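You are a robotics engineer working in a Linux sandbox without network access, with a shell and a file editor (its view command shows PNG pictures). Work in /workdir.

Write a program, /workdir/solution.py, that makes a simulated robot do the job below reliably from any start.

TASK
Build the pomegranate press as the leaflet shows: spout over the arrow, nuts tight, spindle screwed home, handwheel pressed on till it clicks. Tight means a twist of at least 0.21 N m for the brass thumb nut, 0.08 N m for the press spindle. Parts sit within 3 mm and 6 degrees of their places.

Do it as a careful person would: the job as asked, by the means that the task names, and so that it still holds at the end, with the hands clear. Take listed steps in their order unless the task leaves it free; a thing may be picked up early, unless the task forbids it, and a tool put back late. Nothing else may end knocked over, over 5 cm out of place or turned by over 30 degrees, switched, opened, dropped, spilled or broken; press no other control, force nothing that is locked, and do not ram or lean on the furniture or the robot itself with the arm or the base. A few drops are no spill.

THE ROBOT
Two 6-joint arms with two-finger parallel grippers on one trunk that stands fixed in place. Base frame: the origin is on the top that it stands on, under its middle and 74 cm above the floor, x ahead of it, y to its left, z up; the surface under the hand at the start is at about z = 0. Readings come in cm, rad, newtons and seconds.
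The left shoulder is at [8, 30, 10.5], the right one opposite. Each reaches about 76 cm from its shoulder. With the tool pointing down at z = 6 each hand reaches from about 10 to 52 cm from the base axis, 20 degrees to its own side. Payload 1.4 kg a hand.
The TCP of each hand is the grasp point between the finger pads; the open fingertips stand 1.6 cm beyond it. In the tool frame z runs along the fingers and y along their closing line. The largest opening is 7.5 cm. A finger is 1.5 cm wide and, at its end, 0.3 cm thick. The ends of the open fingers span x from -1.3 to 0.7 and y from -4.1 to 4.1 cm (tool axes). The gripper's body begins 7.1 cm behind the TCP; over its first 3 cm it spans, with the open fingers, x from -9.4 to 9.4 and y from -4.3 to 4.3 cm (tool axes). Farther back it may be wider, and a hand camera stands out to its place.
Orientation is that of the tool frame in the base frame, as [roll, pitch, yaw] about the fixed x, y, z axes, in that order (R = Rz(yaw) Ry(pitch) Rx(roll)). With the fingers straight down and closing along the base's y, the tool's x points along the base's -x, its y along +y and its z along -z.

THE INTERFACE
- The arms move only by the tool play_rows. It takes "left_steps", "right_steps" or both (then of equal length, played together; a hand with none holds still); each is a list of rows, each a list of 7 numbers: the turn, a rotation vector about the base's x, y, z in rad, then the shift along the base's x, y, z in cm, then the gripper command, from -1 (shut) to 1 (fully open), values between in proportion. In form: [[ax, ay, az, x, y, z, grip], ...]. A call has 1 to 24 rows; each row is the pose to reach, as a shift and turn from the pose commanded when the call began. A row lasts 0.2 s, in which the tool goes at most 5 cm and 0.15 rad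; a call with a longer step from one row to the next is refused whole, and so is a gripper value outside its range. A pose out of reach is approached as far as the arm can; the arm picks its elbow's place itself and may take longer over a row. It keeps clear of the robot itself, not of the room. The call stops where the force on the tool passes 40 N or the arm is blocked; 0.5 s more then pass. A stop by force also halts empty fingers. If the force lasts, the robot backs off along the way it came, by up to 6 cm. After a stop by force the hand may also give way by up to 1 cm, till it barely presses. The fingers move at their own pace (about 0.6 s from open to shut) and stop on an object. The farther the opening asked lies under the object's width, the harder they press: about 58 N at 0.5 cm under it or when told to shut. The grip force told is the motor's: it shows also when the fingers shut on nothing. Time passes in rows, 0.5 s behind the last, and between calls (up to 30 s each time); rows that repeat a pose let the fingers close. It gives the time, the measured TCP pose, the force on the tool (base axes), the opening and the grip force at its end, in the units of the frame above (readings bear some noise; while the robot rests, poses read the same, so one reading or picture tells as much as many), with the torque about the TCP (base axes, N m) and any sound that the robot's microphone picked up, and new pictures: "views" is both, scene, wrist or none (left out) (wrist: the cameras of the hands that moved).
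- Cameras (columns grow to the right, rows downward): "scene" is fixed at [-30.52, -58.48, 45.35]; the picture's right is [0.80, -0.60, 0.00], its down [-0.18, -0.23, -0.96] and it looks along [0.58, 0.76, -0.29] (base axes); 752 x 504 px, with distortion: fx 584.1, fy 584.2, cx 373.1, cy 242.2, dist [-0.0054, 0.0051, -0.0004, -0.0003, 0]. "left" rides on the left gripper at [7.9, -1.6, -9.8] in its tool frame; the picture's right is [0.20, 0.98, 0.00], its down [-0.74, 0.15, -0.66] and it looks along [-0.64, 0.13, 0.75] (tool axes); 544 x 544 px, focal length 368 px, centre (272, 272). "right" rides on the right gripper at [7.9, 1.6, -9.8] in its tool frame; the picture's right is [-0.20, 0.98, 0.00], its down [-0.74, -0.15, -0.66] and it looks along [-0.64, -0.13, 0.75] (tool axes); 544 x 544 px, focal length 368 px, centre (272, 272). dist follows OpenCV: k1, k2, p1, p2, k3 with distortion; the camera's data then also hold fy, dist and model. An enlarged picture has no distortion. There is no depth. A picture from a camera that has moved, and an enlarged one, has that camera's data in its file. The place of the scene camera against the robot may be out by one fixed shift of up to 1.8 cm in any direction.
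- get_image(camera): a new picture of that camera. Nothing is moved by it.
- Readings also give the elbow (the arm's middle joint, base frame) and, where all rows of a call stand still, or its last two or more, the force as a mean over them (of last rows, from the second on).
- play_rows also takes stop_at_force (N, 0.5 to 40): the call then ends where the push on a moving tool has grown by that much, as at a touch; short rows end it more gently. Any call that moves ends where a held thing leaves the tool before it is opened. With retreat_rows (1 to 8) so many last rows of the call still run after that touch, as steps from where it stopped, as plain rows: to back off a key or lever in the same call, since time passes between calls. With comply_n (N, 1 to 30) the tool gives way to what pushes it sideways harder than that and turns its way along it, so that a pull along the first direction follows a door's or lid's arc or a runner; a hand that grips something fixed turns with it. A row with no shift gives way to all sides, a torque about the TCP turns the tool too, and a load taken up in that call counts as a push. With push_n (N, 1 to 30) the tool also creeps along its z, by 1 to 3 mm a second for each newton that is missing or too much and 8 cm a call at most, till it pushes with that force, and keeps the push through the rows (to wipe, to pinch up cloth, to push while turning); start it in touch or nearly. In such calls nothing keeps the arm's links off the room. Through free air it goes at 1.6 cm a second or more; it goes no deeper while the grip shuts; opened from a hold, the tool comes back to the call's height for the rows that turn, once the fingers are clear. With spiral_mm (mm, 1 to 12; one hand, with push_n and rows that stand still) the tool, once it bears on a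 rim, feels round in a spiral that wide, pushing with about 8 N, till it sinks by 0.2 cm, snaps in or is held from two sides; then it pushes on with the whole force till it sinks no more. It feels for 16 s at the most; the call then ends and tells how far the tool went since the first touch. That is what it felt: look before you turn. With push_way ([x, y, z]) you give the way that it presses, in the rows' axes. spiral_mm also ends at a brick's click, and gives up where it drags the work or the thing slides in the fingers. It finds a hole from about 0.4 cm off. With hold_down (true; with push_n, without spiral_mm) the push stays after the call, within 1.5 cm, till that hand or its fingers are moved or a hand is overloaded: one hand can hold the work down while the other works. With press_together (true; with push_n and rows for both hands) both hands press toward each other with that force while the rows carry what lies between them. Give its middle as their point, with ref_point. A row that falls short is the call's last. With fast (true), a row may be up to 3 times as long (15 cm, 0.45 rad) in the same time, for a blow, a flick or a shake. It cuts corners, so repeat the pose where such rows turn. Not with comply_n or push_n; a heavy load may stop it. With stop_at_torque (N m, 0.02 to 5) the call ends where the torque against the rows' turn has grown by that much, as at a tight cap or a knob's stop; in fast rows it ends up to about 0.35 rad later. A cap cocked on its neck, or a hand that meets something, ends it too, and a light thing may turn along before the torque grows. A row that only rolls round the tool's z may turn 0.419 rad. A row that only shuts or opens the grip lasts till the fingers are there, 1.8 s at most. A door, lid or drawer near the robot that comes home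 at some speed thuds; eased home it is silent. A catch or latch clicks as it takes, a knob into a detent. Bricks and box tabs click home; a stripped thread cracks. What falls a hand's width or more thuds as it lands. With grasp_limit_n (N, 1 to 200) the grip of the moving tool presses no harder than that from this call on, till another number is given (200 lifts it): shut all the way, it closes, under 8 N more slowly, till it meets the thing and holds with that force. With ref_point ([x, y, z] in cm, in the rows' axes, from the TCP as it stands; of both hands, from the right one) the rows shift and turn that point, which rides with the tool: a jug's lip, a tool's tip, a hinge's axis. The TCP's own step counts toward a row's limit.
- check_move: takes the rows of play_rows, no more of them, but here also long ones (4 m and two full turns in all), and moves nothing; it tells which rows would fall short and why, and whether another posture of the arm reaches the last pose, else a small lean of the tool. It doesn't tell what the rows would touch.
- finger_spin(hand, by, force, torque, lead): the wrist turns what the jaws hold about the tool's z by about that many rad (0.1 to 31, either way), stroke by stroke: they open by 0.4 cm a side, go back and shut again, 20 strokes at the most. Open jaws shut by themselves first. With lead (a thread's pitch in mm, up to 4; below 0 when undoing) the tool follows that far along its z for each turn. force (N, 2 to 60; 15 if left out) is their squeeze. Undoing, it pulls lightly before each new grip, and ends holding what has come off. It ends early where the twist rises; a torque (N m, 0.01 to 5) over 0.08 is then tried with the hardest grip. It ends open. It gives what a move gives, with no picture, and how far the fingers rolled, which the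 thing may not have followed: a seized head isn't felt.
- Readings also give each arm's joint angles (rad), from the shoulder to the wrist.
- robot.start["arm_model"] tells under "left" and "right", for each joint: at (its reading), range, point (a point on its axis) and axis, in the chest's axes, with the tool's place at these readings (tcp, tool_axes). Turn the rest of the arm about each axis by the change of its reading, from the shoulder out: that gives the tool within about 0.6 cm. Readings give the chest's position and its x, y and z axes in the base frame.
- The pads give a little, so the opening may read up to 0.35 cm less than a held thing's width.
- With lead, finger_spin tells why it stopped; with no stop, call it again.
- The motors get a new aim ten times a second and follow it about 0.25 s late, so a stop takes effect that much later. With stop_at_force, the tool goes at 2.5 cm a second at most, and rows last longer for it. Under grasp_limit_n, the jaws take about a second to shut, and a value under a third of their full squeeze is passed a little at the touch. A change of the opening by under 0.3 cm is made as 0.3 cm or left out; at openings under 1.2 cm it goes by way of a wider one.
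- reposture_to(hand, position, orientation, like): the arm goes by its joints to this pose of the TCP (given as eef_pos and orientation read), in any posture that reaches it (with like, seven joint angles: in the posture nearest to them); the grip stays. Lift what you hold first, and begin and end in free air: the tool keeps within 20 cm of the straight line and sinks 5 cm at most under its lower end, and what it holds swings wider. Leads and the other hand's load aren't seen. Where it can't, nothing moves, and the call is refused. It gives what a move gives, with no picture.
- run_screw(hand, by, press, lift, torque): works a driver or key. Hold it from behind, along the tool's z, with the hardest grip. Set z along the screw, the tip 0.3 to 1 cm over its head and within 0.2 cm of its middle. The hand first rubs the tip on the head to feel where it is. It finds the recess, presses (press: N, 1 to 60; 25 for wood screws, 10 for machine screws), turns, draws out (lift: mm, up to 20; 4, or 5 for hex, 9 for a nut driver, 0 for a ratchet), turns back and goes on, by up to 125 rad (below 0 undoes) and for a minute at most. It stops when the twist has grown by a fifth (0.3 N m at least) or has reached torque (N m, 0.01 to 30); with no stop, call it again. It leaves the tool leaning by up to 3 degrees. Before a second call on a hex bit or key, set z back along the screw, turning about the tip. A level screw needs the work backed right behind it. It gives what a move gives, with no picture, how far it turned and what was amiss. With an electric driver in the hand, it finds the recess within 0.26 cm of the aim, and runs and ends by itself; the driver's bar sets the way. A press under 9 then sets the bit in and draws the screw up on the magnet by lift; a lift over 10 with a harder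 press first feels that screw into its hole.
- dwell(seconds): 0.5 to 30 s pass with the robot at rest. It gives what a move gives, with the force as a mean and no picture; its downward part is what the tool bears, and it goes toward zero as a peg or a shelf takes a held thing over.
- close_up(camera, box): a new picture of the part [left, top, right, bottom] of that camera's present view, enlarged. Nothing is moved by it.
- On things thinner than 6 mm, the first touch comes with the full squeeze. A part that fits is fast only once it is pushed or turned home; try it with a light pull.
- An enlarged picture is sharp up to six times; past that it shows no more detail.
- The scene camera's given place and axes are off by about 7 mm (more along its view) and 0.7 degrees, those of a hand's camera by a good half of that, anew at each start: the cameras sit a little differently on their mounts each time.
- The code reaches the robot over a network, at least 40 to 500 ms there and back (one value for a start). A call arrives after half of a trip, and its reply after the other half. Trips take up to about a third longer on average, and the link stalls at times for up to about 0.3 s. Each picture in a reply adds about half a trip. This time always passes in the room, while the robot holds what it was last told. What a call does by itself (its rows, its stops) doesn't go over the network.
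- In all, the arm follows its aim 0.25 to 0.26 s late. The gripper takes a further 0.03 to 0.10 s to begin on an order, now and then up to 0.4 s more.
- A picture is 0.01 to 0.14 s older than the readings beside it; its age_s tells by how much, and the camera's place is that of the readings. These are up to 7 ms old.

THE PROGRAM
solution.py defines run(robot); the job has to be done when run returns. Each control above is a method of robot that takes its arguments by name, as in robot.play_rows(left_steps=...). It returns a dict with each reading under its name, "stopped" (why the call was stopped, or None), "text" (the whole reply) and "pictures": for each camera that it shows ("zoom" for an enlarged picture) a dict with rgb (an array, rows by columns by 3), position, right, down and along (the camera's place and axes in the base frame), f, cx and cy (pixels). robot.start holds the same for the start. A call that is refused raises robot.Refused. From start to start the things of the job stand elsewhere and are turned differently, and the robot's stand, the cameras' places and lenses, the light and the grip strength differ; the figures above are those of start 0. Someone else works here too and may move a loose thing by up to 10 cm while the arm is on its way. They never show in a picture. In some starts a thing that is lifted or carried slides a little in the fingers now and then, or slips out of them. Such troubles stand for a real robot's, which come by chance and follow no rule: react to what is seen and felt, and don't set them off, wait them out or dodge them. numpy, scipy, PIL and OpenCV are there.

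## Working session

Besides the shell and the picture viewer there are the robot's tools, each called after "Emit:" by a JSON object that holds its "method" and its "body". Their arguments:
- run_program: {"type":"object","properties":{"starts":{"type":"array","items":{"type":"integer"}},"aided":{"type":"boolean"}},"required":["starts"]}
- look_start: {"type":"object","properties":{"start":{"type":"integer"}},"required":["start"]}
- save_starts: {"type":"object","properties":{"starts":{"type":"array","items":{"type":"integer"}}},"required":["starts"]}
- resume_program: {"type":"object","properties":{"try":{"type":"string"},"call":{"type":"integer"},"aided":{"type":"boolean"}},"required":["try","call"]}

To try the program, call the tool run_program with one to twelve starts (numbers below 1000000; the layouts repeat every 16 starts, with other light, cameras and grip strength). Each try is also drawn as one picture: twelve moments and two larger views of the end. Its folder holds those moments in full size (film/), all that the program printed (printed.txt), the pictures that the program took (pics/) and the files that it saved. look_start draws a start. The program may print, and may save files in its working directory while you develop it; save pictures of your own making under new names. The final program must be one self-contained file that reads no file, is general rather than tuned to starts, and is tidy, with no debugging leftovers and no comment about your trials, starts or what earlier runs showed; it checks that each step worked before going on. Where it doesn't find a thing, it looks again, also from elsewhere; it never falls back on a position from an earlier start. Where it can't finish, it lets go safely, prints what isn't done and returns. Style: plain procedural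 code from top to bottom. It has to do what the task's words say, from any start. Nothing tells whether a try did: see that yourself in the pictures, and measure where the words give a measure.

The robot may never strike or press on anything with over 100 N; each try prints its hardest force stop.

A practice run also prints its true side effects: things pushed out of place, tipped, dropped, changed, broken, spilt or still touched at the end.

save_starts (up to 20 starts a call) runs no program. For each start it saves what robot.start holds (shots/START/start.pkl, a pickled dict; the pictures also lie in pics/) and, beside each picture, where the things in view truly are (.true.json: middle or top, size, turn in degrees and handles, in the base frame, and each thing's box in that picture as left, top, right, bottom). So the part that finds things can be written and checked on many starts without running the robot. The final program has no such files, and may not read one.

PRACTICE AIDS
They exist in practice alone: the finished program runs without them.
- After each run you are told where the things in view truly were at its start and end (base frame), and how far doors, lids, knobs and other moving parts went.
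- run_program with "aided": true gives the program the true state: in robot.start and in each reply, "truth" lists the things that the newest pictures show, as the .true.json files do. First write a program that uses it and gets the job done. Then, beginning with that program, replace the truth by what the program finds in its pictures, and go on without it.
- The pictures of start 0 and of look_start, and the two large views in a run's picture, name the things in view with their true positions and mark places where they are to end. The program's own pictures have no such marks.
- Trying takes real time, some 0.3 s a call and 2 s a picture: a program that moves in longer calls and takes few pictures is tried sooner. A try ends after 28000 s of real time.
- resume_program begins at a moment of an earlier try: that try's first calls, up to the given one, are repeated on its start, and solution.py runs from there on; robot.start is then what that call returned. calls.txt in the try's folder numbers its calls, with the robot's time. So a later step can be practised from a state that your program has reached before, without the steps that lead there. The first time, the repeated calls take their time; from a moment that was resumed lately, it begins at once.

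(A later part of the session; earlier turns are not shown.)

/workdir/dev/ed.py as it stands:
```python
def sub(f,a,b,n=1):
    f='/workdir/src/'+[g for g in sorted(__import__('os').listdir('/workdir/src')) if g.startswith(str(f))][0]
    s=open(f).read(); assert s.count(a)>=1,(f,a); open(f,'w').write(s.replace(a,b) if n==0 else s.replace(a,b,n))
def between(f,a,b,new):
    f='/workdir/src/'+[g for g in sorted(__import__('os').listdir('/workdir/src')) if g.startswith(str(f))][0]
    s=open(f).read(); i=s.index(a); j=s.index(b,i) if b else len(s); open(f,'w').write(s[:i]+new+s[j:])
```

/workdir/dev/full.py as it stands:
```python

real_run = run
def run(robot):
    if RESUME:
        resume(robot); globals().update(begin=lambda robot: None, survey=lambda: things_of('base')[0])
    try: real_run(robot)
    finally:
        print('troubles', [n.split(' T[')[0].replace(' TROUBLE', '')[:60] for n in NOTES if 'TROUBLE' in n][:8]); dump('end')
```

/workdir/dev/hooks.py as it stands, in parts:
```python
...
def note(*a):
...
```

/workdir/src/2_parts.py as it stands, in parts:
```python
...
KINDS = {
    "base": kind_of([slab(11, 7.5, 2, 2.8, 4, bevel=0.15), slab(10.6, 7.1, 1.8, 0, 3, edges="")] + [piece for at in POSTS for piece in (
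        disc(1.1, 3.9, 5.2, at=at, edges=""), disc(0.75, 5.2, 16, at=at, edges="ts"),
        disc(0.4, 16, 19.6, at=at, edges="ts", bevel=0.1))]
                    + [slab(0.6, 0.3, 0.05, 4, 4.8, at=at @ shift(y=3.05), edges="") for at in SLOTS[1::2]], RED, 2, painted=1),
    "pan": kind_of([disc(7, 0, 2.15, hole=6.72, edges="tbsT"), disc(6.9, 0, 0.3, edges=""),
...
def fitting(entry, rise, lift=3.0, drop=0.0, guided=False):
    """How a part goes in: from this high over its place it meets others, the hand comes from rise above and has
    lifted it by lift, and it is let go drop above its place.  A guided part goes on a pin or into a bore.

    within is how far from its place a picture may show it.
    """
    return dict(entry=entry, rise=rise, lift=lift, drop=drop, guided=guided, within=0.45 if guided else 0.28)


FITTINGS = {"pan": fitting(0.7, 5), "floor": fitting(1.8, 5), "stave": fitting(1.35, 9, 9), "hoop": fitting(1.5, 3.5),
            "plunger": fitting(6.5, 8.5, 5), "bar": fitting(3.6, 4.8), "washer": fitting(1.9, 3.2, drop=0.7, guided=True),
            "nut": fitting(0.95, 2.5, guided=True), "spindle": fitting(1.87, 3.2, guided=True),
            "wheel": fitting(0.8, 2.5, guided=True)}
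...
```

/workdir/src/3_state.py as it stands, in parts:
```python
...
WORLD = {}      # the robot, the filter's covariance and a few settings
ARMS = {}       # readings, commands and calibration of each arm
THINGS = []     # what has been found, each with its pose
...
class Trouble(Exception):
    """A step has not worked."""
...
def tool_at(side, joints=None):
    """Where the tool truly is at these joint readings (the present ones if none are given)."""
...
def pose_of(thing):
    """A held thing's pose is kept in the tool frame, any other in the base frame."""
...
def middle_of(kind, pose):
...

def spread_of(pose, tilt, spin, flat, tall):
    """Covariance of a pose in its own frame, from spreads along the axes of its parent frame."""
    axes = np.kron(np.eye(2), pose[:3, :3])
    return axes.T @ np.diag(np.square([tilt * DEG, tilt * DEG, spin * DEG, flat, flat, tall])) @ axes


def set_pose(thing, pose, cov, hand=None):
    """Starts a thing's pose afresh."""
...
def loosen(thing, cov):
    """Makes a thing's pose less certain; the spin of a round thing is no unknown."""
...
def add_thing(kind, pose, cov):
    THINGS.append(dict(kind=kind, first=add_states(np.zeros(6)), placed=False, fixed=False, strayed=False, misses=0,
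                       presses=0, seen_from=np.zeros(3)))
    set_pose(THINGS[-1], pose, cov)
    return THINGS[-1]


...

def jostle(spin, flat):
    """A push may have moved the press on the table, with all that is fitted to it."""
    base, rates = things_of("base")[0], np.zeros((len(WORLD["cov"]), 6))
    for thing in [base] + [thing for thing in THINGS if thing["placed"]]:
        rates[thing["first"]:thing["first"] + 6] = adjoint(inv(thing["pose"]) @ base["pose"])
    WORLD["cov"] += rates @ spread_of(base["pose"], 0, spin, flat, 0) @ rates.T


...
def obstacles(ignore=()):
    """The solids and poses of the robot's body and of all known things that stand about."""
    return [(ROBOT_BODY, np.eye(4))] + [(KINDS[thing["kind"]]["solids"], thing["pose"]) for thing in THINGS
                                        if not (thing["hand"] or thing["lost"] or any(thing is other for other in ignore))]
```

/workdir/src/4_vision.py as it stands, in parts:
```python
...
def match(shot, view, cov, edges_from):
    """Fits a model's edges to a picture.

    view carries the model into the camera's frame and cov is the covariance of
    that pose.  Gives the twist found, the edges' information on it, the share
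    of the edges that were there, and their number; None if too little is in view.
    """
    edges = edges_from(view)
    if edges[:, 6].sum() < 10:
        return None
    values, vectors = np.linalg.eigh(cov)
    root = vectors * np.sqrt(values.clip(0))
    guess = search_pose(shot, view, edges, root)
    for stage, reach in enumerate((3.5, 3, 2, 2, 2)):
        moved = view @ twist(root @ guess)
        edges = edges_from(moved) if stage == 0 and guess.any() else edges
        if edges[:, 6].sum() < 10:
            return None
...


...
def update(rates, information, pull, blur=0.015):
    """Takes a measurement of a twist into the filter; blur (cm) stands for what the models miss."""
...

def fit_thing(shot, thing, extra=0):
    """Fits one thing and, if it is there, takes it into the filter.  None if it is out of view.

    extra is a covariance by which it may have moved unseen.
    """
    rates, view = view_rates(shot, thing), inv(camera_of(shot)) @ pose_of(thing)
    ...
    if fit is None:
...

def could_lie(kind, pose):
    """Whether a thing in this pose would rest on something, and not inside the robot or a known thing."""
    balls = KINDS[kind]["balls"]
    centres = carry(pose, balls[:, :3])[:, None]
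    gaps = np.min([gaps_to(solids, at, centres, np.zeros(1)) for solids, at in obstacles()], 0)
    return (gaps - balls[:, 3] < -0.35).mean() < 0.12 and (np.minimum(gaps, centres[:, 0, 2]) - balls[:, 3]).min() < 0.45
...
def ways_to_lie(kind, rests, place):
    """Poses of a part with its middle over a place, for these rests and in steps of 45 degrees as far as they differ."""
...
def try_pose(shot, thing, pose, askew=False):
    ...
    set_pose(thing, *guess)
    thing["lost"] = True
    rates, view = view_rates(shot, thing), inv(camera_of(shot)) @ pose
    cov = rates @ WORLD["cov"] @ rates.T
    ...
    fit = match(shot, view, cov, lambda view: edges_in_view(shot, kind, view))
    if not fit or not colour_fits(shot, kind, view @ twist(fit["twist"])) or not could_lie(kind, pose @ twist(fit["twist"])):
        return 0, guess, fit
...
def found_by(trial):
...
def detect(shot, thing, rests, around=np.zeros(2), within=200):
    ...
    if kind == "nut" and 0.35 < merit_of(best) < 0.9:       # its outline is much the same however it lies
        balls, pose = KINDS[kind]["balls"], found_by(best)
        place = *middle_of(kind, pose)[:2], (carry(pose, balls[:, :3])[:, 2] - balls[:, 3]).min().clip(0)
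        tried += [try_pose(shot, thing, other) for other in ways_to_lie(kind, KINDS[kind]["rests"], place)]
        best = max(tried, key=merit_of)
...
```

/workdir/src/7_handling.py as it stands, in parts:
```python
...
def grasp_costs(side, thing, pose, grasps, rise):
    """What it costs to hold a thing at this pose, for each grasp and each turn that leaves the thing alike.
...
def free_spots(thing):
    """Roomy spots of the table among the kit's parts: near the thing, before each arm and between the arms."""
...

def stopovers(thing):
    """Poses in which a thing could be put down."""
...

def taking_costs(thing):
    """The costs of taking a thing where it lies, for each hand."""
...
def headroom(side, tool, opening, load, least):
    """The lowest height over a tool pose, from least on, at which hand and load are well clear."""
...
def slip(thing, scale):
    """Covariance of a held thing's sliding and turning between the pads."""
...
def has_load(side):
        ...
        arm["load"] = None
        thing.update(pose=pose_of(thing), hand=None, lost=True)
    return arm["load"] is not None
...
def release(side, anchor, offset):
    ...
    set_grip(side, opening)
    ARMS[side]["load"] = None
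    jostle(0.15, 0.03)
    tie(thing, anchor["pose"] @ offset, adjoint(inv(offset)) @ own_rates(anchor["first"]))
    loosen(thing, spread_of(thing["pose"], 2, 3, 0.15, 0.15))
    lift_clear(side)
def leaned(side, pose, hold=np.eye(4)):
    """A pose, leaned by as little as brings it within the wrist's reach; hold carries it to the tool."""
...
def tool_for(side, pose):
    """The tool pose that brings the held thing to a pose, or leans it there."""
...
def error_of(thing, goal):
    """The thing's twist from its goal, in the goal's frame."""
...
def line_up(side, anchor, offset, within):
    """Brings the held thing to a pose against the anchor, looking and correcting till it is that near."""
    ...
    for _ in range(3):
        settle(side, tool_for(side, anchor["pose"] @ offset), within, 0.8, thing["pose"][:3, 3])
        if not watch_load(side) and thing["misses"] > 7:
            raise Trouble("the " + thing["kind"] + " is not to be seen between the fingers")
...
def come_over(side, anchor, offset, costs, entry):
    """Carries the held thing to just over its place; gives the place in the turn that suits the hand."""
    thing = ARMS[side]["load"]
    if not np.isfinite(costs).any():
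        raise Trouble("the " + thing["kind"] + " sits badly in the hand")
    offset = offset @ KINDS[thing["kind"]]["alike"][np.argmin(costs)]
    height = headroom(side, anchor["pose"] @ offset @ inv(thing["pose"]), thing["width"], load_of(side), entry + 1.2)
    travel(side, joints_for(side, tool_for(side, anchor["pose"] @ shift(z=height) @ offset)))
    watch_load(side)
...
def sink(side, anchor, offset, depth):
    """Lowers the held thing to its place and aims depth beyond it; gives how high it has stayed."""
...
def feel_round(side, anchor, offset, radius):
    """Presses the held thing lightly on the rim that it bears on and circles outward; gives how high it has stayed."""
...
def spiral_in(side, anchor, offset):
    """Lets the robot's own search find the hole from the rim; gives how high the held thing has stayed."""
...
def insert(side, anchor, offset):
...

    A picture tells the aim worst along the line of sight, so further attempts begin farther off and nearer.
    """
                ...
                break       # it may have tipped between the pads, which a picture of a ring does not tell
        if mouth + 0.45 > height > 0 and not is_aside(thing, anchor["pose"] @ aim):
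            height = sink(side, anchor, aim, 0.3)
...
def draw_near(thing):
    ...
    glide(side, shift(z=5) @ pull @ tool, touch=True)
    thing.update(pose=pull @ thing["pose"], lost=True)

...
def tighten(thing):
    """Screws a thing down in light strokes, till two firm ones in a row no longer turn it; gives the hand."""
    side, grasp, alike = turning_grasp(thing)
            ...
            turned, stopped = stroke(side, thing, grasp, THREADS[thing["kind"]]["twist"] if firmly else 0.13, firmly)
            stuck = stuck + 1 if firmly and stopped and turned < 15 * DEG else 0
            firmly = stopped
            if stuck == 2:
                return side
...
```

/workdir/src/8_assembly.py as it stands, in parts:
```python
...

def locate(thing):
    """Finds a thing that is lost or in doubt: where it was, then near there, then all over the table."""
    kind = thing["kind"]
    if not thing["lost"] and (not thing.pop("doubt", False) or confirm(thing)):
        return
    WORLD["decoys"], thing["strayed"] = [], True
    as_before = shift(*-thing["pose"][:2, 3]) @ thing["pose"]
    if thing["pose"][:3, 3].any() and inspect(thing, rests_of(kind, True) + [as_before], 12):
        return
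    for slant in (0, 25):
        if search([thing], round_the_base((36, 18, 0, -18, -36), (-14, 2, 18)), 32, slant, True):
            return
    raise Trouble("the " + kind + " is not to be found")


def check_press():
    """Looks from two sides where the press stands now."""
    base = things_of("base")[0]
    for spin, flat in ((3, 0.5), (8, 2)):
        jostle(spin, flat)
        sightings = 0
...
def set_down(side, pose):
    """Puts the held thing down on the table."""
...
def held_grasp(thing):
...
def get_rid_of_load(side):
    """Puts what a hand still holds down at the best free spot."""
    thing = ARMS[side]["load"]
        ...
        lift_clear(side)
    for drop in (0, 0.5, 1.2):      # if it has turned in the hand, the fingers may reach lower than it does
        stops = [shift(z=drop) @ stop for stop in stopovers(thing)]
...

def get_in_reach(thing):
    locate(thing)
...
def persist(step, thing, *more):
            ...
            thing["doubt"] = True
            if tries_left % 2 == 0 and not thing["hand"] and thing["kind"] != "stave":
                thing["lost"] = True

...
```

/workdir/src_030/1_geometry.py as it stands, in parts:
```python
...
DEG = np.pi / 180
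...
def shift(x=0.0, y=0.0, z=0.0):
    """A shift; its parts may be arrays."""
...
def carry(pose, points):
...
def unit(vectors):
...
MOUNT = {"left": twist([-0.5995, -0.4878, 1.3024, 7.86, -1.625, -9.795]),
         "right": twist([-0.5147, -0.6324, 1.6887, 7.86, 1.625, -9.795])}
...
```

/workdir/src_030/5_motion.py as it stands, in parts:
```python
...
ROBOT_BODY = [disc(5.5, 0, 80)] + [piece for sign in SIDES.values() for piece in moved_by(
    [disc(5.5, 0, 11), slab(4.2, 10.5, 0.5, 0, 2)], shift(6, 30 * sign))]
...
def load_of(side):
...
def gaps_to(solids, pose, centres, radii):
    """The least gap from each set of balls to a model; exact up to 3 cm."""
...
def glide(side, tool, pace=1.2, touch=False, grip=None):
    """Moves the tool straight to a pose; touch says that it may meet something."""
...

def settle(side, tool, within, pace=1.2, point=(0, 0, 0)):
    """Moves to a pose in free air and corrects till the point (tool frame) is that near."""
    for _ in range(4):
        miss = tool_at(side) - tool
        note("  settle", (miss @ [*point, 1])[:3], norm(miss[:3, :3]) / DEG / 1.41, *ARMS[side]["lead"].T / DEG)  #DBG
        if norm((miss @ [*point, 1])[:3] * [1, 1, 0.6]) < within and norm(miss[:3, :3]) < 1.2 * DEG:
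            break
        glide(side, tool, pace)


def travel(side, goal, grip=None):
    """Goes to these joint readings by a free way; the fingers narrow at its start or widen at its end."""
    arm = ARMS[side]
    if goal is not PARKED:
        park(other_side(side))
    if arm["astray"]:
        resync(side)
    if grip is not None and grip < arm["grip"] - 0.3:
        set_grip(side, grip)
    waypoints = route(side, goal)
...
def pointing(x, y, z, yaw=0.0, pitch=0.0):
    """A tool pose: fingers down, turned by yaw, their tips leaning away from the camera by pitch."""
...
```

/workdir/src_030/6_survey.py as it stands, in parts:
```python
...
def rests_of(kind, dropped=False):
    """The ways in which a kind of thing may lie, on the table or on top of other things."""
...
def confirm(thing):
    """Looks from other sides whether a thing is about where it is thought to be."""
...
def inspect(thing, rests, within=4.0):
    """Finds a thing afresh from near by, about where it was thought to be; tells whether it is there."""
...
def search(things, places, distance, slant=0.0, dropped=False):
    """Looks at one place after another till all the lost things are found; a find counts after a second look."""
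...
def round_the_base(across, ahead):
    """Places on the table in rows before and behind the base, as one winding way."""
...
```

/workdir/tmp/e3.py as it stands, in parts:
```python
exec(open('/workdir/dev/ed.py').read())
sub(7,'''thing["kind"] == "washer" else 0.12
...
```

```bash
cd /workdir; cp -r src src_031; cat > tmp/e4.py <<'EOF'
exec(open('/workdir/dev/ed.py').read())
# state
sub(3,'''def spread_of(pose''','''def bottom_of(kind, pose):
    balls = KINDS[kind]["balls"]
    return (carry(pose, balls[:, :3])[:, 2] - balls[:, 3]).min()


def spread_of(pose''')
sub(3,'presses=0, seen_from=np.zeros(3)))','presses=0, seen_from=np.zeros(3), last_seen=None))')
sub(3,'''def jostle(spin, flat):''','''def lose(thing):
    """Marks a thing as lost; the arms still keep clear of where it was last seen."""
    if not thing["lost"]:
        thing.update(lost=True, last_seen=thing["pose"])


def is_on_press(thing):
    return thing["placed"] or not (thing["hand"] or thing["lost"]) and thing["pose"][2, 3] > 10


def jostle(spin, flat):''')
sub(3,'[thing for thing in THINGS if thing["placed"]]:\n        rates','[thing for thing in THINGS if is_on_press(thing)]:\n        rates')
between(3,'    return [(ROBOT_BODY, np.eye(4))] + [',None,'''    things = [thing for thing in THINGS if not (thing["hand"] or any(thing is other for other in ignore))]
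    models = [(KINDS[thing["kind"]]["solids"], thing["last_seen" if thing["lost"] else "pose"]) for thing in things]
    return [(ROBOT_BODY, np.eye(4))] + [(solids, pose) for solids, pose in models if pose is not None]
''')
# vision
sub(4,'def fit_thing(shot, thing, extra=0):','def fit_thing(shot, thing, extra=0, patient=True):')
sub(4,'''    extra is a covariance by which it may have moved unseen.
''','''    extra is a covariance by which it may have moved unseen; a little more is granted where it shows clearly.
''')
sub(4,'''        return None
    there = bool(fit["share"] >''','''        return None
    if patient and fit["share"] > 0.6 + 3 / fit["count"] and fit["surprise"] > 5.5:
        return fit_thing(shot, thing, extra + spread_of(thing["pose"], 1.5, 1.5, 0.1, 0.1), False)
    there = bool(fit["share"] >''')
sub(4,'''def could_lie(kind, pose):
    """Whether a thing in this pose would rest on something, and not inside the robot or a known thing."""
    balls = KINDS[kind]["balls"]''','''def could_lie(thing, pose):
    """Whether a thing in this pose would rest on something, and not inside the robot or a known thing."""
    balls = KINDS[thing["kind"]]["balls"]''')
sub(4,'np.zeros(1)) for solids, at in obstacles()], 0)','np.zeros(1)) for solids, at in obstacles([thing])], 0)')
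sub(4,'could_lie(kind, pose @ twist','could_lie(thing, pose @ twist')
sub(4,'''        balls, pose = KINDS[kind]["balls"], found_by(best)
        place = *middle_of(kind, pose)[:2], (carry(pose, balls[:, :3])[:, 2] - balls[:, 3]).min().clip(0)
''','''        place = *middle_of(kind, found_by(best))[:2], max(bottom_of(kind, found_by(best)), 0)
''')
# motion
between(5,'def settle(','def travel(','''def settle(side, tool, within, pace=1.2, point=(0, 0, 0)):
    """Moves to a pose in free air and corrects till the point (tool frame) is that near.

    False if the hand has met something on its way down; what that has added to the lead is dropped.
    """
    arm = ARMS[side]
    for _ in range(4):
        miss = tool_at(side) - tool
        note("  settle", (miss @ [*point, 1])[:3], norm(miss[:3, :3]) / DEG / 1.41, *ARMS[side]["lead"].T / DEG)  #DBG
        if norm((miss @ [*point, 1])[:3] * [1, 1, 0.6]) < within and norm(miss[:3, :3]) < 1.2 * DEG:
            return True
        glide(side, tool, pace)
    blocked = (tool_at(side) - tool)[2, 3] > 0.2 and np.abs(arm["lead"][:, 0]).max() > 1.8 * DEG
    if blocked:
        arm["lead"] = arm["lead"] * [0.25, 0.8]
    return not blocked


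''')
# handling
between(7,'def stopovers(thing):','def taking_costs','''def stopovers(thing, rests=()):
    """Poses in which a thing could be put down, in these rests or else in its steady ones."""
    kind, balls = thing["kind"], KINDS[thing["kind"]]["balls"]
    rests = rests or KINDS[kind]["rests"][kind == "spindle":1 if kind == "plunger" else 3]
    poses = [pose for place in free_spots(thing) for pose in ways_to_lie(kind, rests, (*place[:2], 0))]
    return [pose for pose in poses
            if min(gaps_to(solids, at, carry(pose, balls[None, :, :3]), balls[:, 3]) for solids, at in obstacles([thing])) > 0.6]


''')
sub(7,'thing.update(pose=pose_of(thing), hand=None, lost=True)','thing.update(pose=pose_of(thing), hand=None, lost=True, last_seen=None)')
sub(7,'thing.update(pose=pull @ thing["pose"], lost=True)','thing["pose"] = pull @ thing["pose"]\n    lose(thing)')
sub(7,'''    ARMS[side]["load"] = None
    jostle(0.15, 0.03)
''','''    ARMS[side]["load"] = None
    ARMS[side]["shunned"].pop()
    jostle(0.15, 0.03)
''')
sub(7,'''        settle(side, tool_for(side, anchor["pose"] @ offset), within, 0.8, thing["pose"][:3, 3])
''','''        if not settle(side, tool_for(side, anchor["pose"] @ offset), within, 0.8, thing["pose"][:3, 3]):
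            raise Trouble("something keeps the " + thing["kind"] + " from coming down")
''')
sub(7,'''    """Carries the held thing to just over its place; gives the place in the turn that suits the hand."""''',
'''    """Carries the held thing to just over its place; gives the place in the turn that suits the hand.

    This way of holding it there is shunned till it has been let go.
    """''')
sub(7,'''    height = headroom(side, anchor["pose"] @ offset @ inv(thing["pose"]), thing["width"], load_of(side), entry + 1.2)
''','''    tool = anchor["pose"] @ offset @ inv(thing["pose"])
    ARMS[side]["shunned"].append((tool, 4))
    height = headroom(side, tool, thing["width"], load_of(side), entry + 1.2)
''')
between(7,'    A picture tells the aim worst','        if mouth + 0.45 > height > 0','''    A picture tells the aim worst along the line of sight, so further attempts begin nearer and farther off.
    A washer would tip between the pads if it were rubbed on its post; it gets more attempts instead.
    """
    thing = ARMS[side]["load"]
    fitting, thin = FITTINGS[thing["kind"]], thing["kind"] == "washer"
    offset, entry, guided = shift(z=fitting["drop"]) @ offset, fitting["entry"] - fitting["drop"], fitting["guided"]
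    mouth = max(entry - 0.7, 0)
    sight = unit((inv(anchor["pose"]) @ tool_at(side) @ MOUNT[side])[:3, 2] * [1, 1, 0]) * guided
    for attempt, farther in enumerate((0, -0.18, 0.18, 0) + (-0.34, -0.16, 0.1) * thin):
        aim, radius = shift(*farther * sight) @ offset, min(0.25 + 0.125 * attempt, 0.5)
        if attempt:
            jostle(0.5, 0.1)
            loosen(thing, slip(thing, 1))
            glide(side, leaned(side, shift(z=entry + 0.5 - error_of(thing, anchor["pose"] @ aim)[5]) @ tool_at(side)), 0.6, touch=True)
            line_up(side, anchor, shift(z=entry + 0.35) @ aim, 0.07)
        height = sink(side, anchor, shift(z=mouth) @ aim, 0.1) + mouth
        if height > mouth + 0.3 and not guided:
            height = feel_round(side, anchor, aim, radius)
        elif height > mouth + 0.42 and not thin:
            height = spiral_in(side, anchor, aim)
''')
sub(7,'''    """Screws a thing down in light strokes, till two firm ones in a row no longer turn it; gives the hand."""''',
'''    """Screws a thing down in light strokes, till firm ones no longer turn it; gives the hand.

    It takes two firm strokes in a row that end at once, or up to four in which the soft arm winds up.
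    """''')
sub(7,'stuck = stuck + 1 if firmly and stopped and turned < 15 * DEG else 0','stuck = stuck + 1 + (turned < 15 * DEG) if firmly and stopped and turned < 38 * DEG else 0')
sub(7,'if stuck == 2:','if stuck >= 4:')
# parts
sub(2,'within=0.45 if guided else 0.28)','within=0.45 if guided or entry > 5 else 0.28)')
# assembly
between(8,'def locate(thing):','def check_press','''def locate(thing):
    """Finds a thing that is lost or in doubt: where it was, then near there, then all over the table."""
    kind = thing["kind"]
    if not thing["lost"] and (not thing.pop("doubt", False) or confirm(thing)):
        return
    lose(thing)
    WORLD["decoys"], thing["strayed"] = [], True
    as_before = shift(*-thing["pose"][:2, 3]) @ thing["pose"]
    if thing["pose"][:3, 3].any() and inspect(thing, rests_of(kind, True) + [as_before], 12):
        return
    for slant in (0, 25):
        if search([thing], round_the_base((36, 18, 0, -18, -36), (-14, 2, 18)), 32, slant, True):
            return
    if thing["last_seen"] is not None:      # the next look goes there again
        set_pose(thing, thing["last_seen"], spread_of(thing["last_seen"], 2, 5, 0.4, 0.3))
        thing["doubt"] = True
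    raise Trouble("the " + kind + " is not to be found")


''')
between(8,'    for drop in (0, 0.5, 1.2):','def get_in_reach','''    as_held = pointing(0, 0, 0, 0, 15) @ thing["pose"]
    steady = stopovers(thing)
    stops = steady + stopovers(thing, [shift(z=max(2, 0.2 - bottom_of(thing["kind"], as_held))) @ as_held])
    costs = [grasp_costs(side, thing, stop, held_grasp(thing), FITTINGS[thing["kind"]]["lift"]).min() + 4 * (index >= len(steady))
             for index, stop in enumerate(stops)]
    if not np.isfinite(costs).any():
        raise Trouble("there is no room to put the " + thing["kind"] + " down")
    set_down(side, stops[np.argmin(costs)])
    lose(thing)


''')
sub(8,'"""Puts what a hand still holds down at the best free spot."""','"""Puts what a hand still holds down at the best free spot; askew, with the fingers down, if the hand has no room else."""')
sub(8,'''        thing["lost"] = True
        raise Trouble("the " + thing["kind"] + " is not to be seen in''','''        lose(thing)
        raise Trouble("the " + thing["kind"] + " is not to be seen in''')
sub(8,'''not thing["hand"] and thing["kind"] != "stave":
                thing["lost"] = True''','''not (thing["hand"] or is_on_press(thing) or thing["kind"] == "stave"):
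                lose(thing)''')
EOF
python tmp/e4.py; cat dev/hooks.py | sed -n 1,200p | grep -n "def restore" -A12
```

```text
48:def restore(robot, blob, call):
49-    import base64, zlib
50-    d=pickle.loads(zlib.decompress(base64.b64decode(blob))); OFFSET[0]=call
51-    THINGS[:]=d['THINGS']; ARMS.update(d['ARMS']); [a.setdefault('shunned',[]) for a in ARMS.values()]; WORLD.update(d['WORLD'],robot=robot); WORLD.setdefault('heard','')
52-    for t in THINGS: t.setdefault('fixed',False); t.setdefault('strayed',False); t.setdefault('misses',0); t.setdefault('seen_from',np.zeros(3))
53-    for t in things_of('room'):
54-        t['lost']=True; t['kind']='wall'; b=things_of('base')[0]
55-        for k,o in (('wall',shift(y=42.3)),('leaflet',shift(-1.2,22.6)),('housing',shift(51.6,12.4))): attach(b,k,o,(0,0,0,0))['fixed']=True
56-def listing():
57-    note('THINGS','; '.join('%s%s %.1f %.1f %.1f a%.0f%s'%('LOST ' if t['lost'] else '',t['kind'],*middle_of(t['kind'],pose_of(t)),np.degrees(np.arctan2(t['pose'][1,0],t['pose'][0,0])),' L' if t['pose'][2,2]<0.9 else '') for t in THINGS if t['kind'] not in('stave','washer','wall')), 'pics', sum(e['name']=='get_image' for e in LOG))
58-def true_near(thing):
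59-    for e in LOG[::-1]:
60-        if isinstance(e, dict) and e['r'].get('truth'):
```

```bash
cd /workdir; sed -n 40,70p dev/hooks.py; wc -l src/*; cat dev/mk.py
```

```text
    for e in LOG[::-1]:
        if e['r'].get('truth'):
            note('TRUTH', '; '.join('%s %s y%s t%s'%(NAME.get(t['name'],t['name']),t.get('centre'),t.get('yaw'),t.get('tilt')) for t in e['r'].get('truth') or [] if NAME.get(t['name']) in kinds)); return
def dump(tag=''):
    import os
    name='state%04d.pkl'%(len(LOG)+OFFSET[0]); note('DUMP',name,tag)
    pickle.dump(dict(THINGS=THINGS, ARMS={s:{k:v for k,v in a.items() if k!='views'} for s,a in ARMS.items()}, WORLD={k:v for k,v in WORLD.items() if k!='robot'}, tag=tag), open(name,'wb'))
OFFSET=[0]
def restore(robot, blob, call):
    import base64, zlib
    d=pickle.loads(zlib.decompress(base64.b64decode(blob))); OFFSET[0]=call
    THINGS[:]=d['THINGS']; ARMS.update(d['ARMS']); [a.setdefault('shunned',[]) for a in ARMS.values()]; WORLD.update(d['WORLD'],robot=robot); WORLD.setdefault('heard','')
    for t in THINGS: t.setdefault('fixed',False); t.setdefault('strayed',False); t.setdefault('misses',0); t.setdefault('seen_from',np.zeros(3))
    for t in things_of('room'):
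        t['lost']=True; t['kind']='wall'; b=things_of('base')[0]
        for k,o in (('wall',shift(y=42.3)),('leaflet',shift(-1.2,22.6)),('housing',shift(51.6,12.4))): attach(b,k,o,(0,0,0,0))['fixed']=True
def listing():
    note('THINGS','; '.join('%s%s %.1f %.1f %.1f a%.0f%s'%('LOST ' if t['lost'] else '',t['kind'],*middle_of(t['kind'],pose_of(t)),np.degrees(np.arctan2(t['pose'][1,0],t['pose'][0,0])),' L' if t['pose'][2,2]<0.9 else '') for t in THINGS if t['kind'] not in('stave','washer','wall')), 'pics', sum(e['name']=='get_image' for e in LOG))
def true_near(thing):
    for e in LOG[::-1]:
        if isinstance(e, dict) and e['r'].get('truth'):
            p=middle_of(thing['kind'],pose_of(thing)); ts=[t for t in e['r']['truth'] if NAME.get(t['name'])==thing['kind']]
            if not ts: return ''
            t=min(ts,key=lambda t: norm(p-t['centre'])); return 'T%s y%s t%s'%(t['centre'],t.get('yaw'),t.get('tilt'))
    return ''
def resume(robot):
    import base64, zlib
    def miss(blob):
        d=pickle.loads(zlib.decompress(base64.b64decode(blob))); s=robot.start
        if 'left_eef_pos' in s: return sum(norm(forward(k,d['ARMS'][k]['joints'])[:3,3]-s[k+'_eef_pos']) for k in SIDES)
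        return min(norm((forward(k,d['ARMS'][k]['joints'])@MOUNT[k])[:3,3]+d['ARMS'][k]['origin']-p['position']) for k,p in s['pictures'].items() if k in SIDES)
   294 src/1_geometry.py
   136 src/2_parts.py
   142 src/3_state.py
   403 src/4_vision.py
   308 src/5_motion.py
   131 src/6_survey.py
   615 src/7_handling.py
   253 src/8_assembly.py
  2282 total
"""mk.py dev|final|EXPERIMENT [run call]...: concatenates src/*.py (+dev hooks, +saved states) into solution.py"""
import sys,glob,base64,zlib
text=''.join(open(f).read() for f in sorted(glob.glob('/workdir/src/[0-9]*.py')))
if sys.argv[1]=='final':
    text=''.join(l for l in text.splitlines(True) if '#DBG' not in l)
else:
    text+='\n'+open('/workdir/dev/hooks.py').read()+'\n'
    text+='RESUME=%r\n'%[(base64.b64encode(zlib.compress(open('/workdir/runs/%s/state%04d.pkl'%(r,int(c)),'rb').read())).decode(),int(c)) for r,c in zip(sys.argv[2::2],sys.argv[3::2])]
    if sys.argv[1]!='dev': text+=open(sys.argv[1]).read()
    text+='\nrun = hooked(run)\n'
open('/workdir/solution.py','w').write(text); compile(text,'solution.py','exec'); print(len(text.splitlines()),'lines')
```

```bash
cd /workdir; sed -i "s/t.setdefault('seen_from',np.zeros(3))/t.setdefault('seen_from',np.zeros(3)); t.setdefault('last_seen',None); t.setdefault('presses',0)/" dev/hooks.py; python dev/mk.py dev/full.py; (OMP_NUM_THREADS=1 timeout 500 python tmp/s12.py 031_start114 > tmp/dry.txt 2>&1 &) ; cat src/7_handling.py | head -330
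```

```text
2368 lines


# ---------------------------------------------------------------- planning a move

PLAY = 0.28     # the least gap between an open finger and the part


def grasp_costs(side, thing, pose, grasps, rise):
    """What it costs to hold a thing at this pose, for each grasp and each turn that leaves the thing alike.

    The cost is infinite where the hand cannot come straight down there from rise above, and higher near
    tool poses that have failed.
    """
    kind, (widths, costs) = KINDS[thing["kind"]], np.transpose([grasp[1:] for grasp in grasps])
    tools = pose @ kind["alike"] @ np.array([grasp[0] for grasp in grasps])[:, None]
    joints = joints_for(side, shift(z=np.array([0, 1.5, rise / 2 + 0.75, rise]))[:, None, None] @ tools)
    room = joint_room(joints).min(0)
    least = -0.15 if thing["hand"] or thing["kind"] == "washer" else 0.12 if rise > 1.5 else 0
    gaps = np.where(room > (0 if thing["hand"] else 0.054), 3.0, least)
    for width in set(widths):
        for level in joints:
            open_ = (gaps > least) & (widths == width)[:, None]
            if open_.any():
                gaps[open_] = np.minimum(gaps[open_], clearance(side, level[open_], width + 2 * PLAY, None, [thing]))
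                if not thing["hand"]:
                    own = gaps_to(kind["solids"], pose, *arm_balls(side, level[open_], width + 2 * PLAY))
                    gaps[open_] = np.minimum(gaps[open_], own + 3 * own.clip(0))
    reach = norm(pose[:2, 3] - [6, 30 * SIDES[side]])
    costs = costs[:, None] + 0.25 / (gaps + 0.1).clip(0.03) + 0.05 / room.clip(0.01) + 0.3 * (reach / 45) ** 2
    for tool, weight in ARMS[side]["shunned"]:
        costs = costs + weight * np.exp(-np.square((tools - tool) * [1, 1, 1, 0.25]).sum((-1, -2)) / 0.15)
    costs = np.where(gaps > least, costs, np.inf)
    if thing["kind"] == "stave" and rise > 3.5:         # if need be, it passes low between its neighbours
        costs = np.minimum(costs, grasp_costs(side, thing, pose, grasps, 3.5) + 4)
    if rise > 1.5 and pose is thing["pose"] and not np.isfinite(costs).any():
        costs = grasp_costs(side, thing, shift(z=0.2) @ pose, grasps, 1.5) + 4      # it may be seen a little too low
    return costs


def goal_costs(side, thing, goal, grasps):
    """As grasp_costs, for a thing's place in the press."""
    fitting = FITTINGS[thing["kind"]]
    costs = grasp_costs(side, thing, goal @ shift(z=fitting["drop"]), grasps, fitting["rise"])
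    if fitting["guided"]:           # the camera tells the aim best when it looks from above
        costs += 3 * (1 - unit((np.array([grasp[0] for grasp in grasps]) @ MOUNT[side])[:, None, :3, 3])[..., 2]) ** 2
    for lean, cost in ((12, 2), (16, 3), (20, 7)) if thing["kind"] == "bar" else ():      # its holes let it go on leaning
        for leaning in goal @ turn(0, np.array([lean, -lean]) * DEG):
            costs = np.minimum(costs, grasp_costs(side, thing, leaning, grasps, fitting["rise"]) + cost)
    return costs


def reach_to(pose):
    """How far a pose is from the nearer shoulder."""
    return min(norm(pose[:2, 3] - [6, 30 * sign]) for sign in SIDES.values())


def free_spots(thing):
    """Roomy spots of the table among the kit's parts: near the thing, before each arm and between the arms."""
    spots = np.array(round_the_base(range(-32, 35, 2), range(-16, 19, 2))) + [0, 0, 1]
    size = np.array([KINDS[thing["kind"]]["radius"] + 2])
    room = np.min([gaps_to(solids, at, spots[:, None], size) for solids, at in obstacles([thing])], 0)
    room += np.min([norm(spots[:, :2] - [6, 30 * sign], axis=1) - 22 for sign in SIDES.values()], 0).clip(max=0)
    wishes = (pose_of(thing)[:2, 3], pose_of(thing)[:2, 3] - [16, 0], (34, 30), (34, 0), (34, -30))
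    return spots[np.unique([np.argmax(room - 0.2 * norm(spots[:, :2] - wish, axis=1)) for wish in wishes])]


def stopovers(thing, rests=()):
    """Poses in which a thing could be put down, in these rests or else in its steady ones."""
    kind, balls = thing["kind"], KINDS[thing["kind"]]["balls"]
    rests = rests or KINDS[kind]["rests"][kind == "spindle":1 if kind == "plunger" else 3]
    poses = [pose for place in free_spots(thing) for pose in ways_to_lie(kind, rests, (*place[:2], 0))]
    return [pose for pose in poses
            if min(gaps_to(solids, at, carry(pose, balls[None, :, :3]), balls[:, 3]) for solids, at in obstacles([thing])) > 0.6]


def taking_costs(thing):
    """The costs of taking a thing where it lies, for each hand."""
    grasps, rise = GRASPS[thing["kind"]], FITTINGS[thing["kind"]]["lift"]
    return np.array([grasp_costs(side, thing, thing["pose"], grasps, rise) for side in SIDES])


def guard_refuses(side, tool):
    """Whether the robot would keep the hand from a tool pose close to its shoulder; such a pose is shunned from then on."""
    arm, out = ARMS[side], tool[:3, 3] * [1, 1, 0] - [6, 30 * SIDES[side], 0]
    aims = joints_for(side, np.array([shift(z=3), shift(*-0.3 * unit(out) - [0, 0, 0.4])]) @ tool) + arm["lead"][:, 0]
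    if norm(out) > 30 or not np.isfinite(aims).all():
        return False
    park(other_side(side))
    way = np.vstack([np.linspace(arm["joints"], PARKED, 6)[1:], np.linspace(PARKED, aims[0], 12)[1:], aims[1]])
    answer = WORLD["robot"].check_move(**{side + "_steps": rows_to(side, forward(side, way))})["text"]
    note("guard", answer[:150])  #DBG
    if "the robot's body" in answer:
        arm["shunned"].append((tool, 20))
    return "the robot's body" in answer


def giving_costs(thing, goal):
    return np.array([goal_costs(side, thing, goal, GRASPS[thing["kind"]]).min(1) for side in SIDES])


def plan(thing, goal, patience=12):
    """Chooses the hand, the grasp and the thing's turn for it, and a stopover if one grasp won't do.

    Without a goal the thing is only to be put aside.
    """
    grasps, rise, taking = GRASPS[thing["kind"]], FITTINGS[thing["kind"]]["lift"], taking_costs(thing)
    if not np.isfinite(taking).any():
        raise Trouble("the hand cannot get at the " + thing["kind"])
    options = [(np.full(taking.shape, np.inf), None)]
    if goal is not None:
        giving = giving_costs(thing, goal)
        options = [(taking + giving[..., None], None)]
    if goal is None or options[0][0].min() > taking.min() + giving.min() + 3:
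        for stop in stopovers(thing):
            there = np.array([grasp_costs(side, thing, stop, grasps, rise).min(1) for side in SIDES])
            options.append((taking + there[..., None] + ((reach_to(stop) / 42) ** 4 if goal is None else (there + giving).min()), stop))
    costs, stop = min(options, key=lambda option: option[0].min())
    if not np.isfinite(costs).any():
        raise Trouble("no grasp takes the " + thing["kind"] + " to its place")
    side, grasp, alike = np.unravel_index(np.argmin(costs), costs.shape)
    note("plan", thing["kind"], side, costs.min(), taking.min(), "grasp", untwist(grasps[grasp][0] @ DOWN), stop is not None and stop[:3, 3])  #DBG
    side, grasp, alike = list(SIDES)[side], grasps[grasp], KINDS[thing["kind"]]["alike"][alike]
    costs = goal_costs(side, thing, goal, [grasp]) if stop is None else grasp_costs(side, thing, stop, [grasp], rise)
    end = (goal if stop is None else stop) @ KINDS[thing["kind"]]["alike"][np.argmin(costs)]
    if patience and (guard_refuses(side, thing["pose"] @ alike @ grasp[0]) or guard_refuses(side, end @ grasp[0])):
        return plan(thing, goal, patience - 1)
    return side, grasp, alike, stop


def plan_grasp(thing):
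    """The hand, the grasp and the thing's turn for it that suit best to hold it where it is."""
    costs = taking_costs(thing)
    if not np.isfinite(costs).any():
        raise Trouble("the hand cannot get at the " + thing["kind"])
    side, grasp, alike = np.unravel_index(np.argmin(costs), costs.shape)
    return list(SIDES)[side], GRASPS[thing["kind"]][grasp], KINDS[thing["kind"]]["alike"][alike]


def handiest(kind, goal):
    """Of the loose things of a kind, the one that is easiest to bring to the goal."""
    things = [thing for thing in THINGS if thing["kind"] == kind and not thing["placed"]]
    if not things:
        raise Trouble("the " + kind + " is not to be found")
    if len(things) == 1:
        return things[0]
    giving = giving_costs(things[0], goal)[..., None]
    takings = [taking_costs(thing) if not thing["lost"] else np.inf * giving for thing in things]
    return things[np.argmin([min((taking + giving).min(), taking.min() + 50) for taking in takings])]


def filling_order(kind, anchor, places):
    """Sorts places so that the hand gets at each: the one that is easiest among all the others comes last."""
    thing, places, order = dict(kind=kind, hand=None, pose=None), list(places), []
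    while places:
        costs = []
        for place in places:
            WORLD["keep_out"] = [piece for other in places if other is not place
                                 for piece in moved_by(KINDS[kind]["solids"], anchor["pose"] @ other)]
            costs.append(giving_costs(thing, anchor["pose"] @ place).min())
        note("order", np.array(costs))  #DBG
        order.insert(0, places.pop(np.argmin(costs)))
    WORLD["keep_out"] = []
    return order


def headroom(side, tool, opening, load, least):
    """The lowest height over a tool pose, from least on, at which hand and load are well clear."""
    heights = np.arange(least, least + 12, 0.5)
    joints = joints_for(side, shift(z=heights) @ tool)
    count = max(1, np.argmin(np.r_[joint_room(joints) > 0.03, False]))
    gaps = clearance(side, np.nan_to_num(joints[:count]), opening, load)
    count = np.argmin(np.r_[gaps > min(gaps[0], 0.3) - 0.15, False])
    return heights[np.argmax(gaps[:count].clip(max=1.6) - 0.05 * heights[:count])]


def widest_opening(side, thing, tool, width, most):
    """The widest opening, with a play of at most so much, that leaves the fingers room on their other side too."""
    joints = joints_for(side, shift(z=np.array([0, 1.0, 2.5])) @ tool)
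    joints, kind = joints[joint_room(joints) > -0.1], KINDS[thing["kind"]]

    def room(play):
        own = gaps_to(kind["solids"], pose_of(thing) if not thing["hand"] else tool @ thing["pose"],
                      *arm_balls(side, joints, width + 2 * play))
        return np.minimum(own, clearance(side, joints, width + 2 * play, None, [thing])).min(initial=3) + 0.2 * play

    return width + 2 * max(np.arange(0.2, most + 0.01, 0.05), key=room)


# ---------------------------------------------------------------- taking and giving

def relabel(thing, alike):
    """Describes a thing by another of its frames that leave it alike."""
    tie(thing, thing["pose"] @ alike, adjoint(inv(alike)) @ own_rates(thing["first"]), thing["hand"])


def slip(thing, scale):
    """Covariance of a held thing's sliding and turning between the pads."""
    rates = adjoint(inv(thing["pose"])) * np.array([0, 2 * DEG, 0, 0.1, 0, 0.1]) * scale
    return rates @ rates.T


def square_up(thing, kept):
    """The pads keep a held thing square between them: only a share of its skew is kept."""
    keep, frame = np.array([kept, 1, kept, 1, kept, 1]), adjoint(inv(thing["pose"]))
    pose = twist(untwist(thing["pose"] @ thing["grasp"]) * keep) @ inv(thing["grasp"])
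    tie(thing, pose, frame * keep @ inv(frame) @ own_rates(thing["first"]), thing["hand"])
    loosen(thing, frame * (1 - keep ** 2) * np.repeat([0.6 * DEG, 0.025], 3) ** 2 @ frame.T)


def has_load(side):
    """Whether the hand still holds a thing; one that has slipped out counts as lost."""
    arm, thing = ARMS[side], ARMS[side]["load"]
    if thing and arm["opening"] < thing["width"] - min(0.6, 0.75 * thing["width"]):
        arm["load"] = None
        thing.update(pose=pose_of(thing), hand=None, lost=True, last_seen=None)
    return arm["load"] is not None


def watch_load(side):
    """Takes a picture and follows the held thing, even if it has slid; raises if the fingers are empty."""
    thing = ARMS[side]["load"]
    if not has_load(side):
        raise Trouble("the " + thing["kind"] + " has slipped out of the fingers")
    square_up(thing, 0.6)
    shot = observe(side, thing, slip(thing, 0.25))
    return shot["there"] or fit_thing(shot, thing, slip(thing, 5) + spread_of(thing["pose"], 1, 1, 0.05, 0.05))


def come_down_on(side, thing, grasp, alike):
    """Brings the open fingers round a thing, correcting by pictures."""
    relabel(thing, alike)
    offset, width, _ = grasp
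    ARMS[side]["shunned"].append((thing["pose"] @ offset, 1.5))
    opening = widest_opening(side, thing, thing["pose"] @ offset, width, 1.0)
    height = headroom(side, thing["pose"] @ offset, opening, None, 3.0)
    travel(side, joints_for(side, leaned(side, shift(z=height) @ thing["pose"] @ offset)), opening)
    if not observe(side, thing, spread_of(thing["pose"], 0.3, 3, 0.2, 0.02))["there"]:
        thing["doubt"] = True
        raise Trouble("the " + thing["kind"] + " is not where it was")
    for height in [lower for lower in (4.0, 2.0) if lower < height - 0.9]:
        settle(side, leaned(side, shift(z=height) @ thing["pose"] @ offset), 0.2)
        observe(side, thing)
    settle(side, leaned(side, shift(z=height - 0.3) @ thing["pose"] @ offset), 0.1)
    lead = ARMS[side]["lead"]
    settle(side, thing["pose"] @ offset, 0.12, 0.7)
    if norm((tool_at(side) - thing["pose"] @ offset)[:3, 3]) > 0.6:
        ARMS[side]["lead"] = lead
        lift_clear(side)
        raise Trouble("something keeps the hand from the " + thing["kind"])
    observe(side, thing)
    settle(side, thing["pose"] @ offset, 0.12, 0.7)
    note("before grip", untwist(inv(tool_at(side)) @ thing["pose"] @ offset))  #DBG


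def pick(side, thing, grasp, alike):
    """Grips a thing and lifts it."""
    offset, width, _ = grasp
    come_down_on(side, thing, grasp, alike)
    grip(side, thing, grasp)
    glide(side, leaned(side, shift(z=2.2) @ tool_at(side)), 0.6, touch=True)
    fade_wobble(side, 0.8)
    ARMS[side]["lead_cov"][:, 0, 0] += (0.3 * DEG) ** 2
    watch_load(side)
    note("in hand", untwist(thing["pose"] @ offset), ARMS[side]["opening"])  #DBG
    glide(side, leaned(side, shift(z=headroom(side, tool_at(side), width, load_of(side), 0.5)) @ tool_at(side)))


def grip(side, thing, grasp):
    """Shuts the fingers on a thing, which may nudge it and its neighbours."""
    offset, width, _ = grasp
    frame = inv(tool_at(side)) @ thing["pose"]
    rates = own_rates(thing["first"]) - adjoint(inv(frame)) @ hand_rates(side, ARMS[side]["joints"])
    if not width - min(0.6, 0.75 * width) < set_grip(side, 0) < width + 0.5:
        set_grip(side, width + 2 * PLAY)
        thing["doubt"] = True
        raise Trouble("the fingers have not got the " + thing["kind"])
    for other in THINGS:
        if not other["placed"] and not other["fixed"] and other["kind"] != "base" and norm(other["pose"] - thing["pose"], axis=0)[3] < 15:
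            loosen(other, spread_of(other["pose"], 0.2, 0.5, 0.05, 0.01))
    tie(thing, frame, rates, side)
    thing.update(grasp=offset, width=width)
    square_up(thing, 0)
    loosen(thing, slip(thing, 0.6))
    ARMS[side]["load"] = thing


def release(side, anchor, offset):
    """Opens the fingers over a thing's place and lifts the hand clear."""
    thing = ARMS[side]["load"]
    opening = widest_opening(side, thing, tool_at(side), thing["width"], 0.7)
    set_grip(side, opening)
    ARMS[side]["load"] = None
    ARMS[side]["shunned"].pop()
    jostle(0.15, 0.03)
    tie(thing, anchor["pose"] @ offset, adjoint(inv(offset)) @ own_rates(anchor["first"]))
    loosen(thing, spread_of(thing["pose"], 2, 3, 0.15, 0.15))
    lift_clear(side)


def leaned(side, pose, hold=np.eye(4)):
    """A pose, leaned by as little as brings it within the wrist's reach; hold carries it to the tool."""
    poses = pose @ np.array([turn(axis, sign * lean * DEG) for lean in np.arange(0, 20, 0.5) for axis in (0, 1) for sign in (1, -1)])
    return poses[np.argmax(joint_room(joints_for(side, poses @ hold)).clip(max=0.022))]


def tool_for(side, pose):
    """The tool pose that brings the held thing to a pose, or leans it there."""
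    hold = inv(ARMS[side]["load"]["pose"])
    return leaned(side, pose, hold) @ hold


def lift_clear(side):
    """Lifts the hand straight up till it is clear of what it has been at."""
    height = headroom(side, tool_at(side), ARMS[side]["opening"], load_of(side), 2.0)
    glide(side, leaned(side, shift(z=height) @ tool_at(side)), 0.9, touch=True)


def error_of(thing, goal):
    """The thing's twist from its goal, in the goal's frame."""
    errors = untwist(inv(goal) @ pose_of(thing) @ KINDS[thing["kind"]]["alike"])
    error = errors[np.argmin(norm(errors[:, :3], axis=1))]
    return error * [1, 1, KINDS[thing["kind"]]["folds"] != ROUND, 1, 1, 1]


def is_aside(thing, goal):
    """Whether a held thing has slid off to the side of its goal."""
    return norm(error_of(thing, goal)[3:5]) > 0.5


def line_up(side, anchor, offset, within):
```

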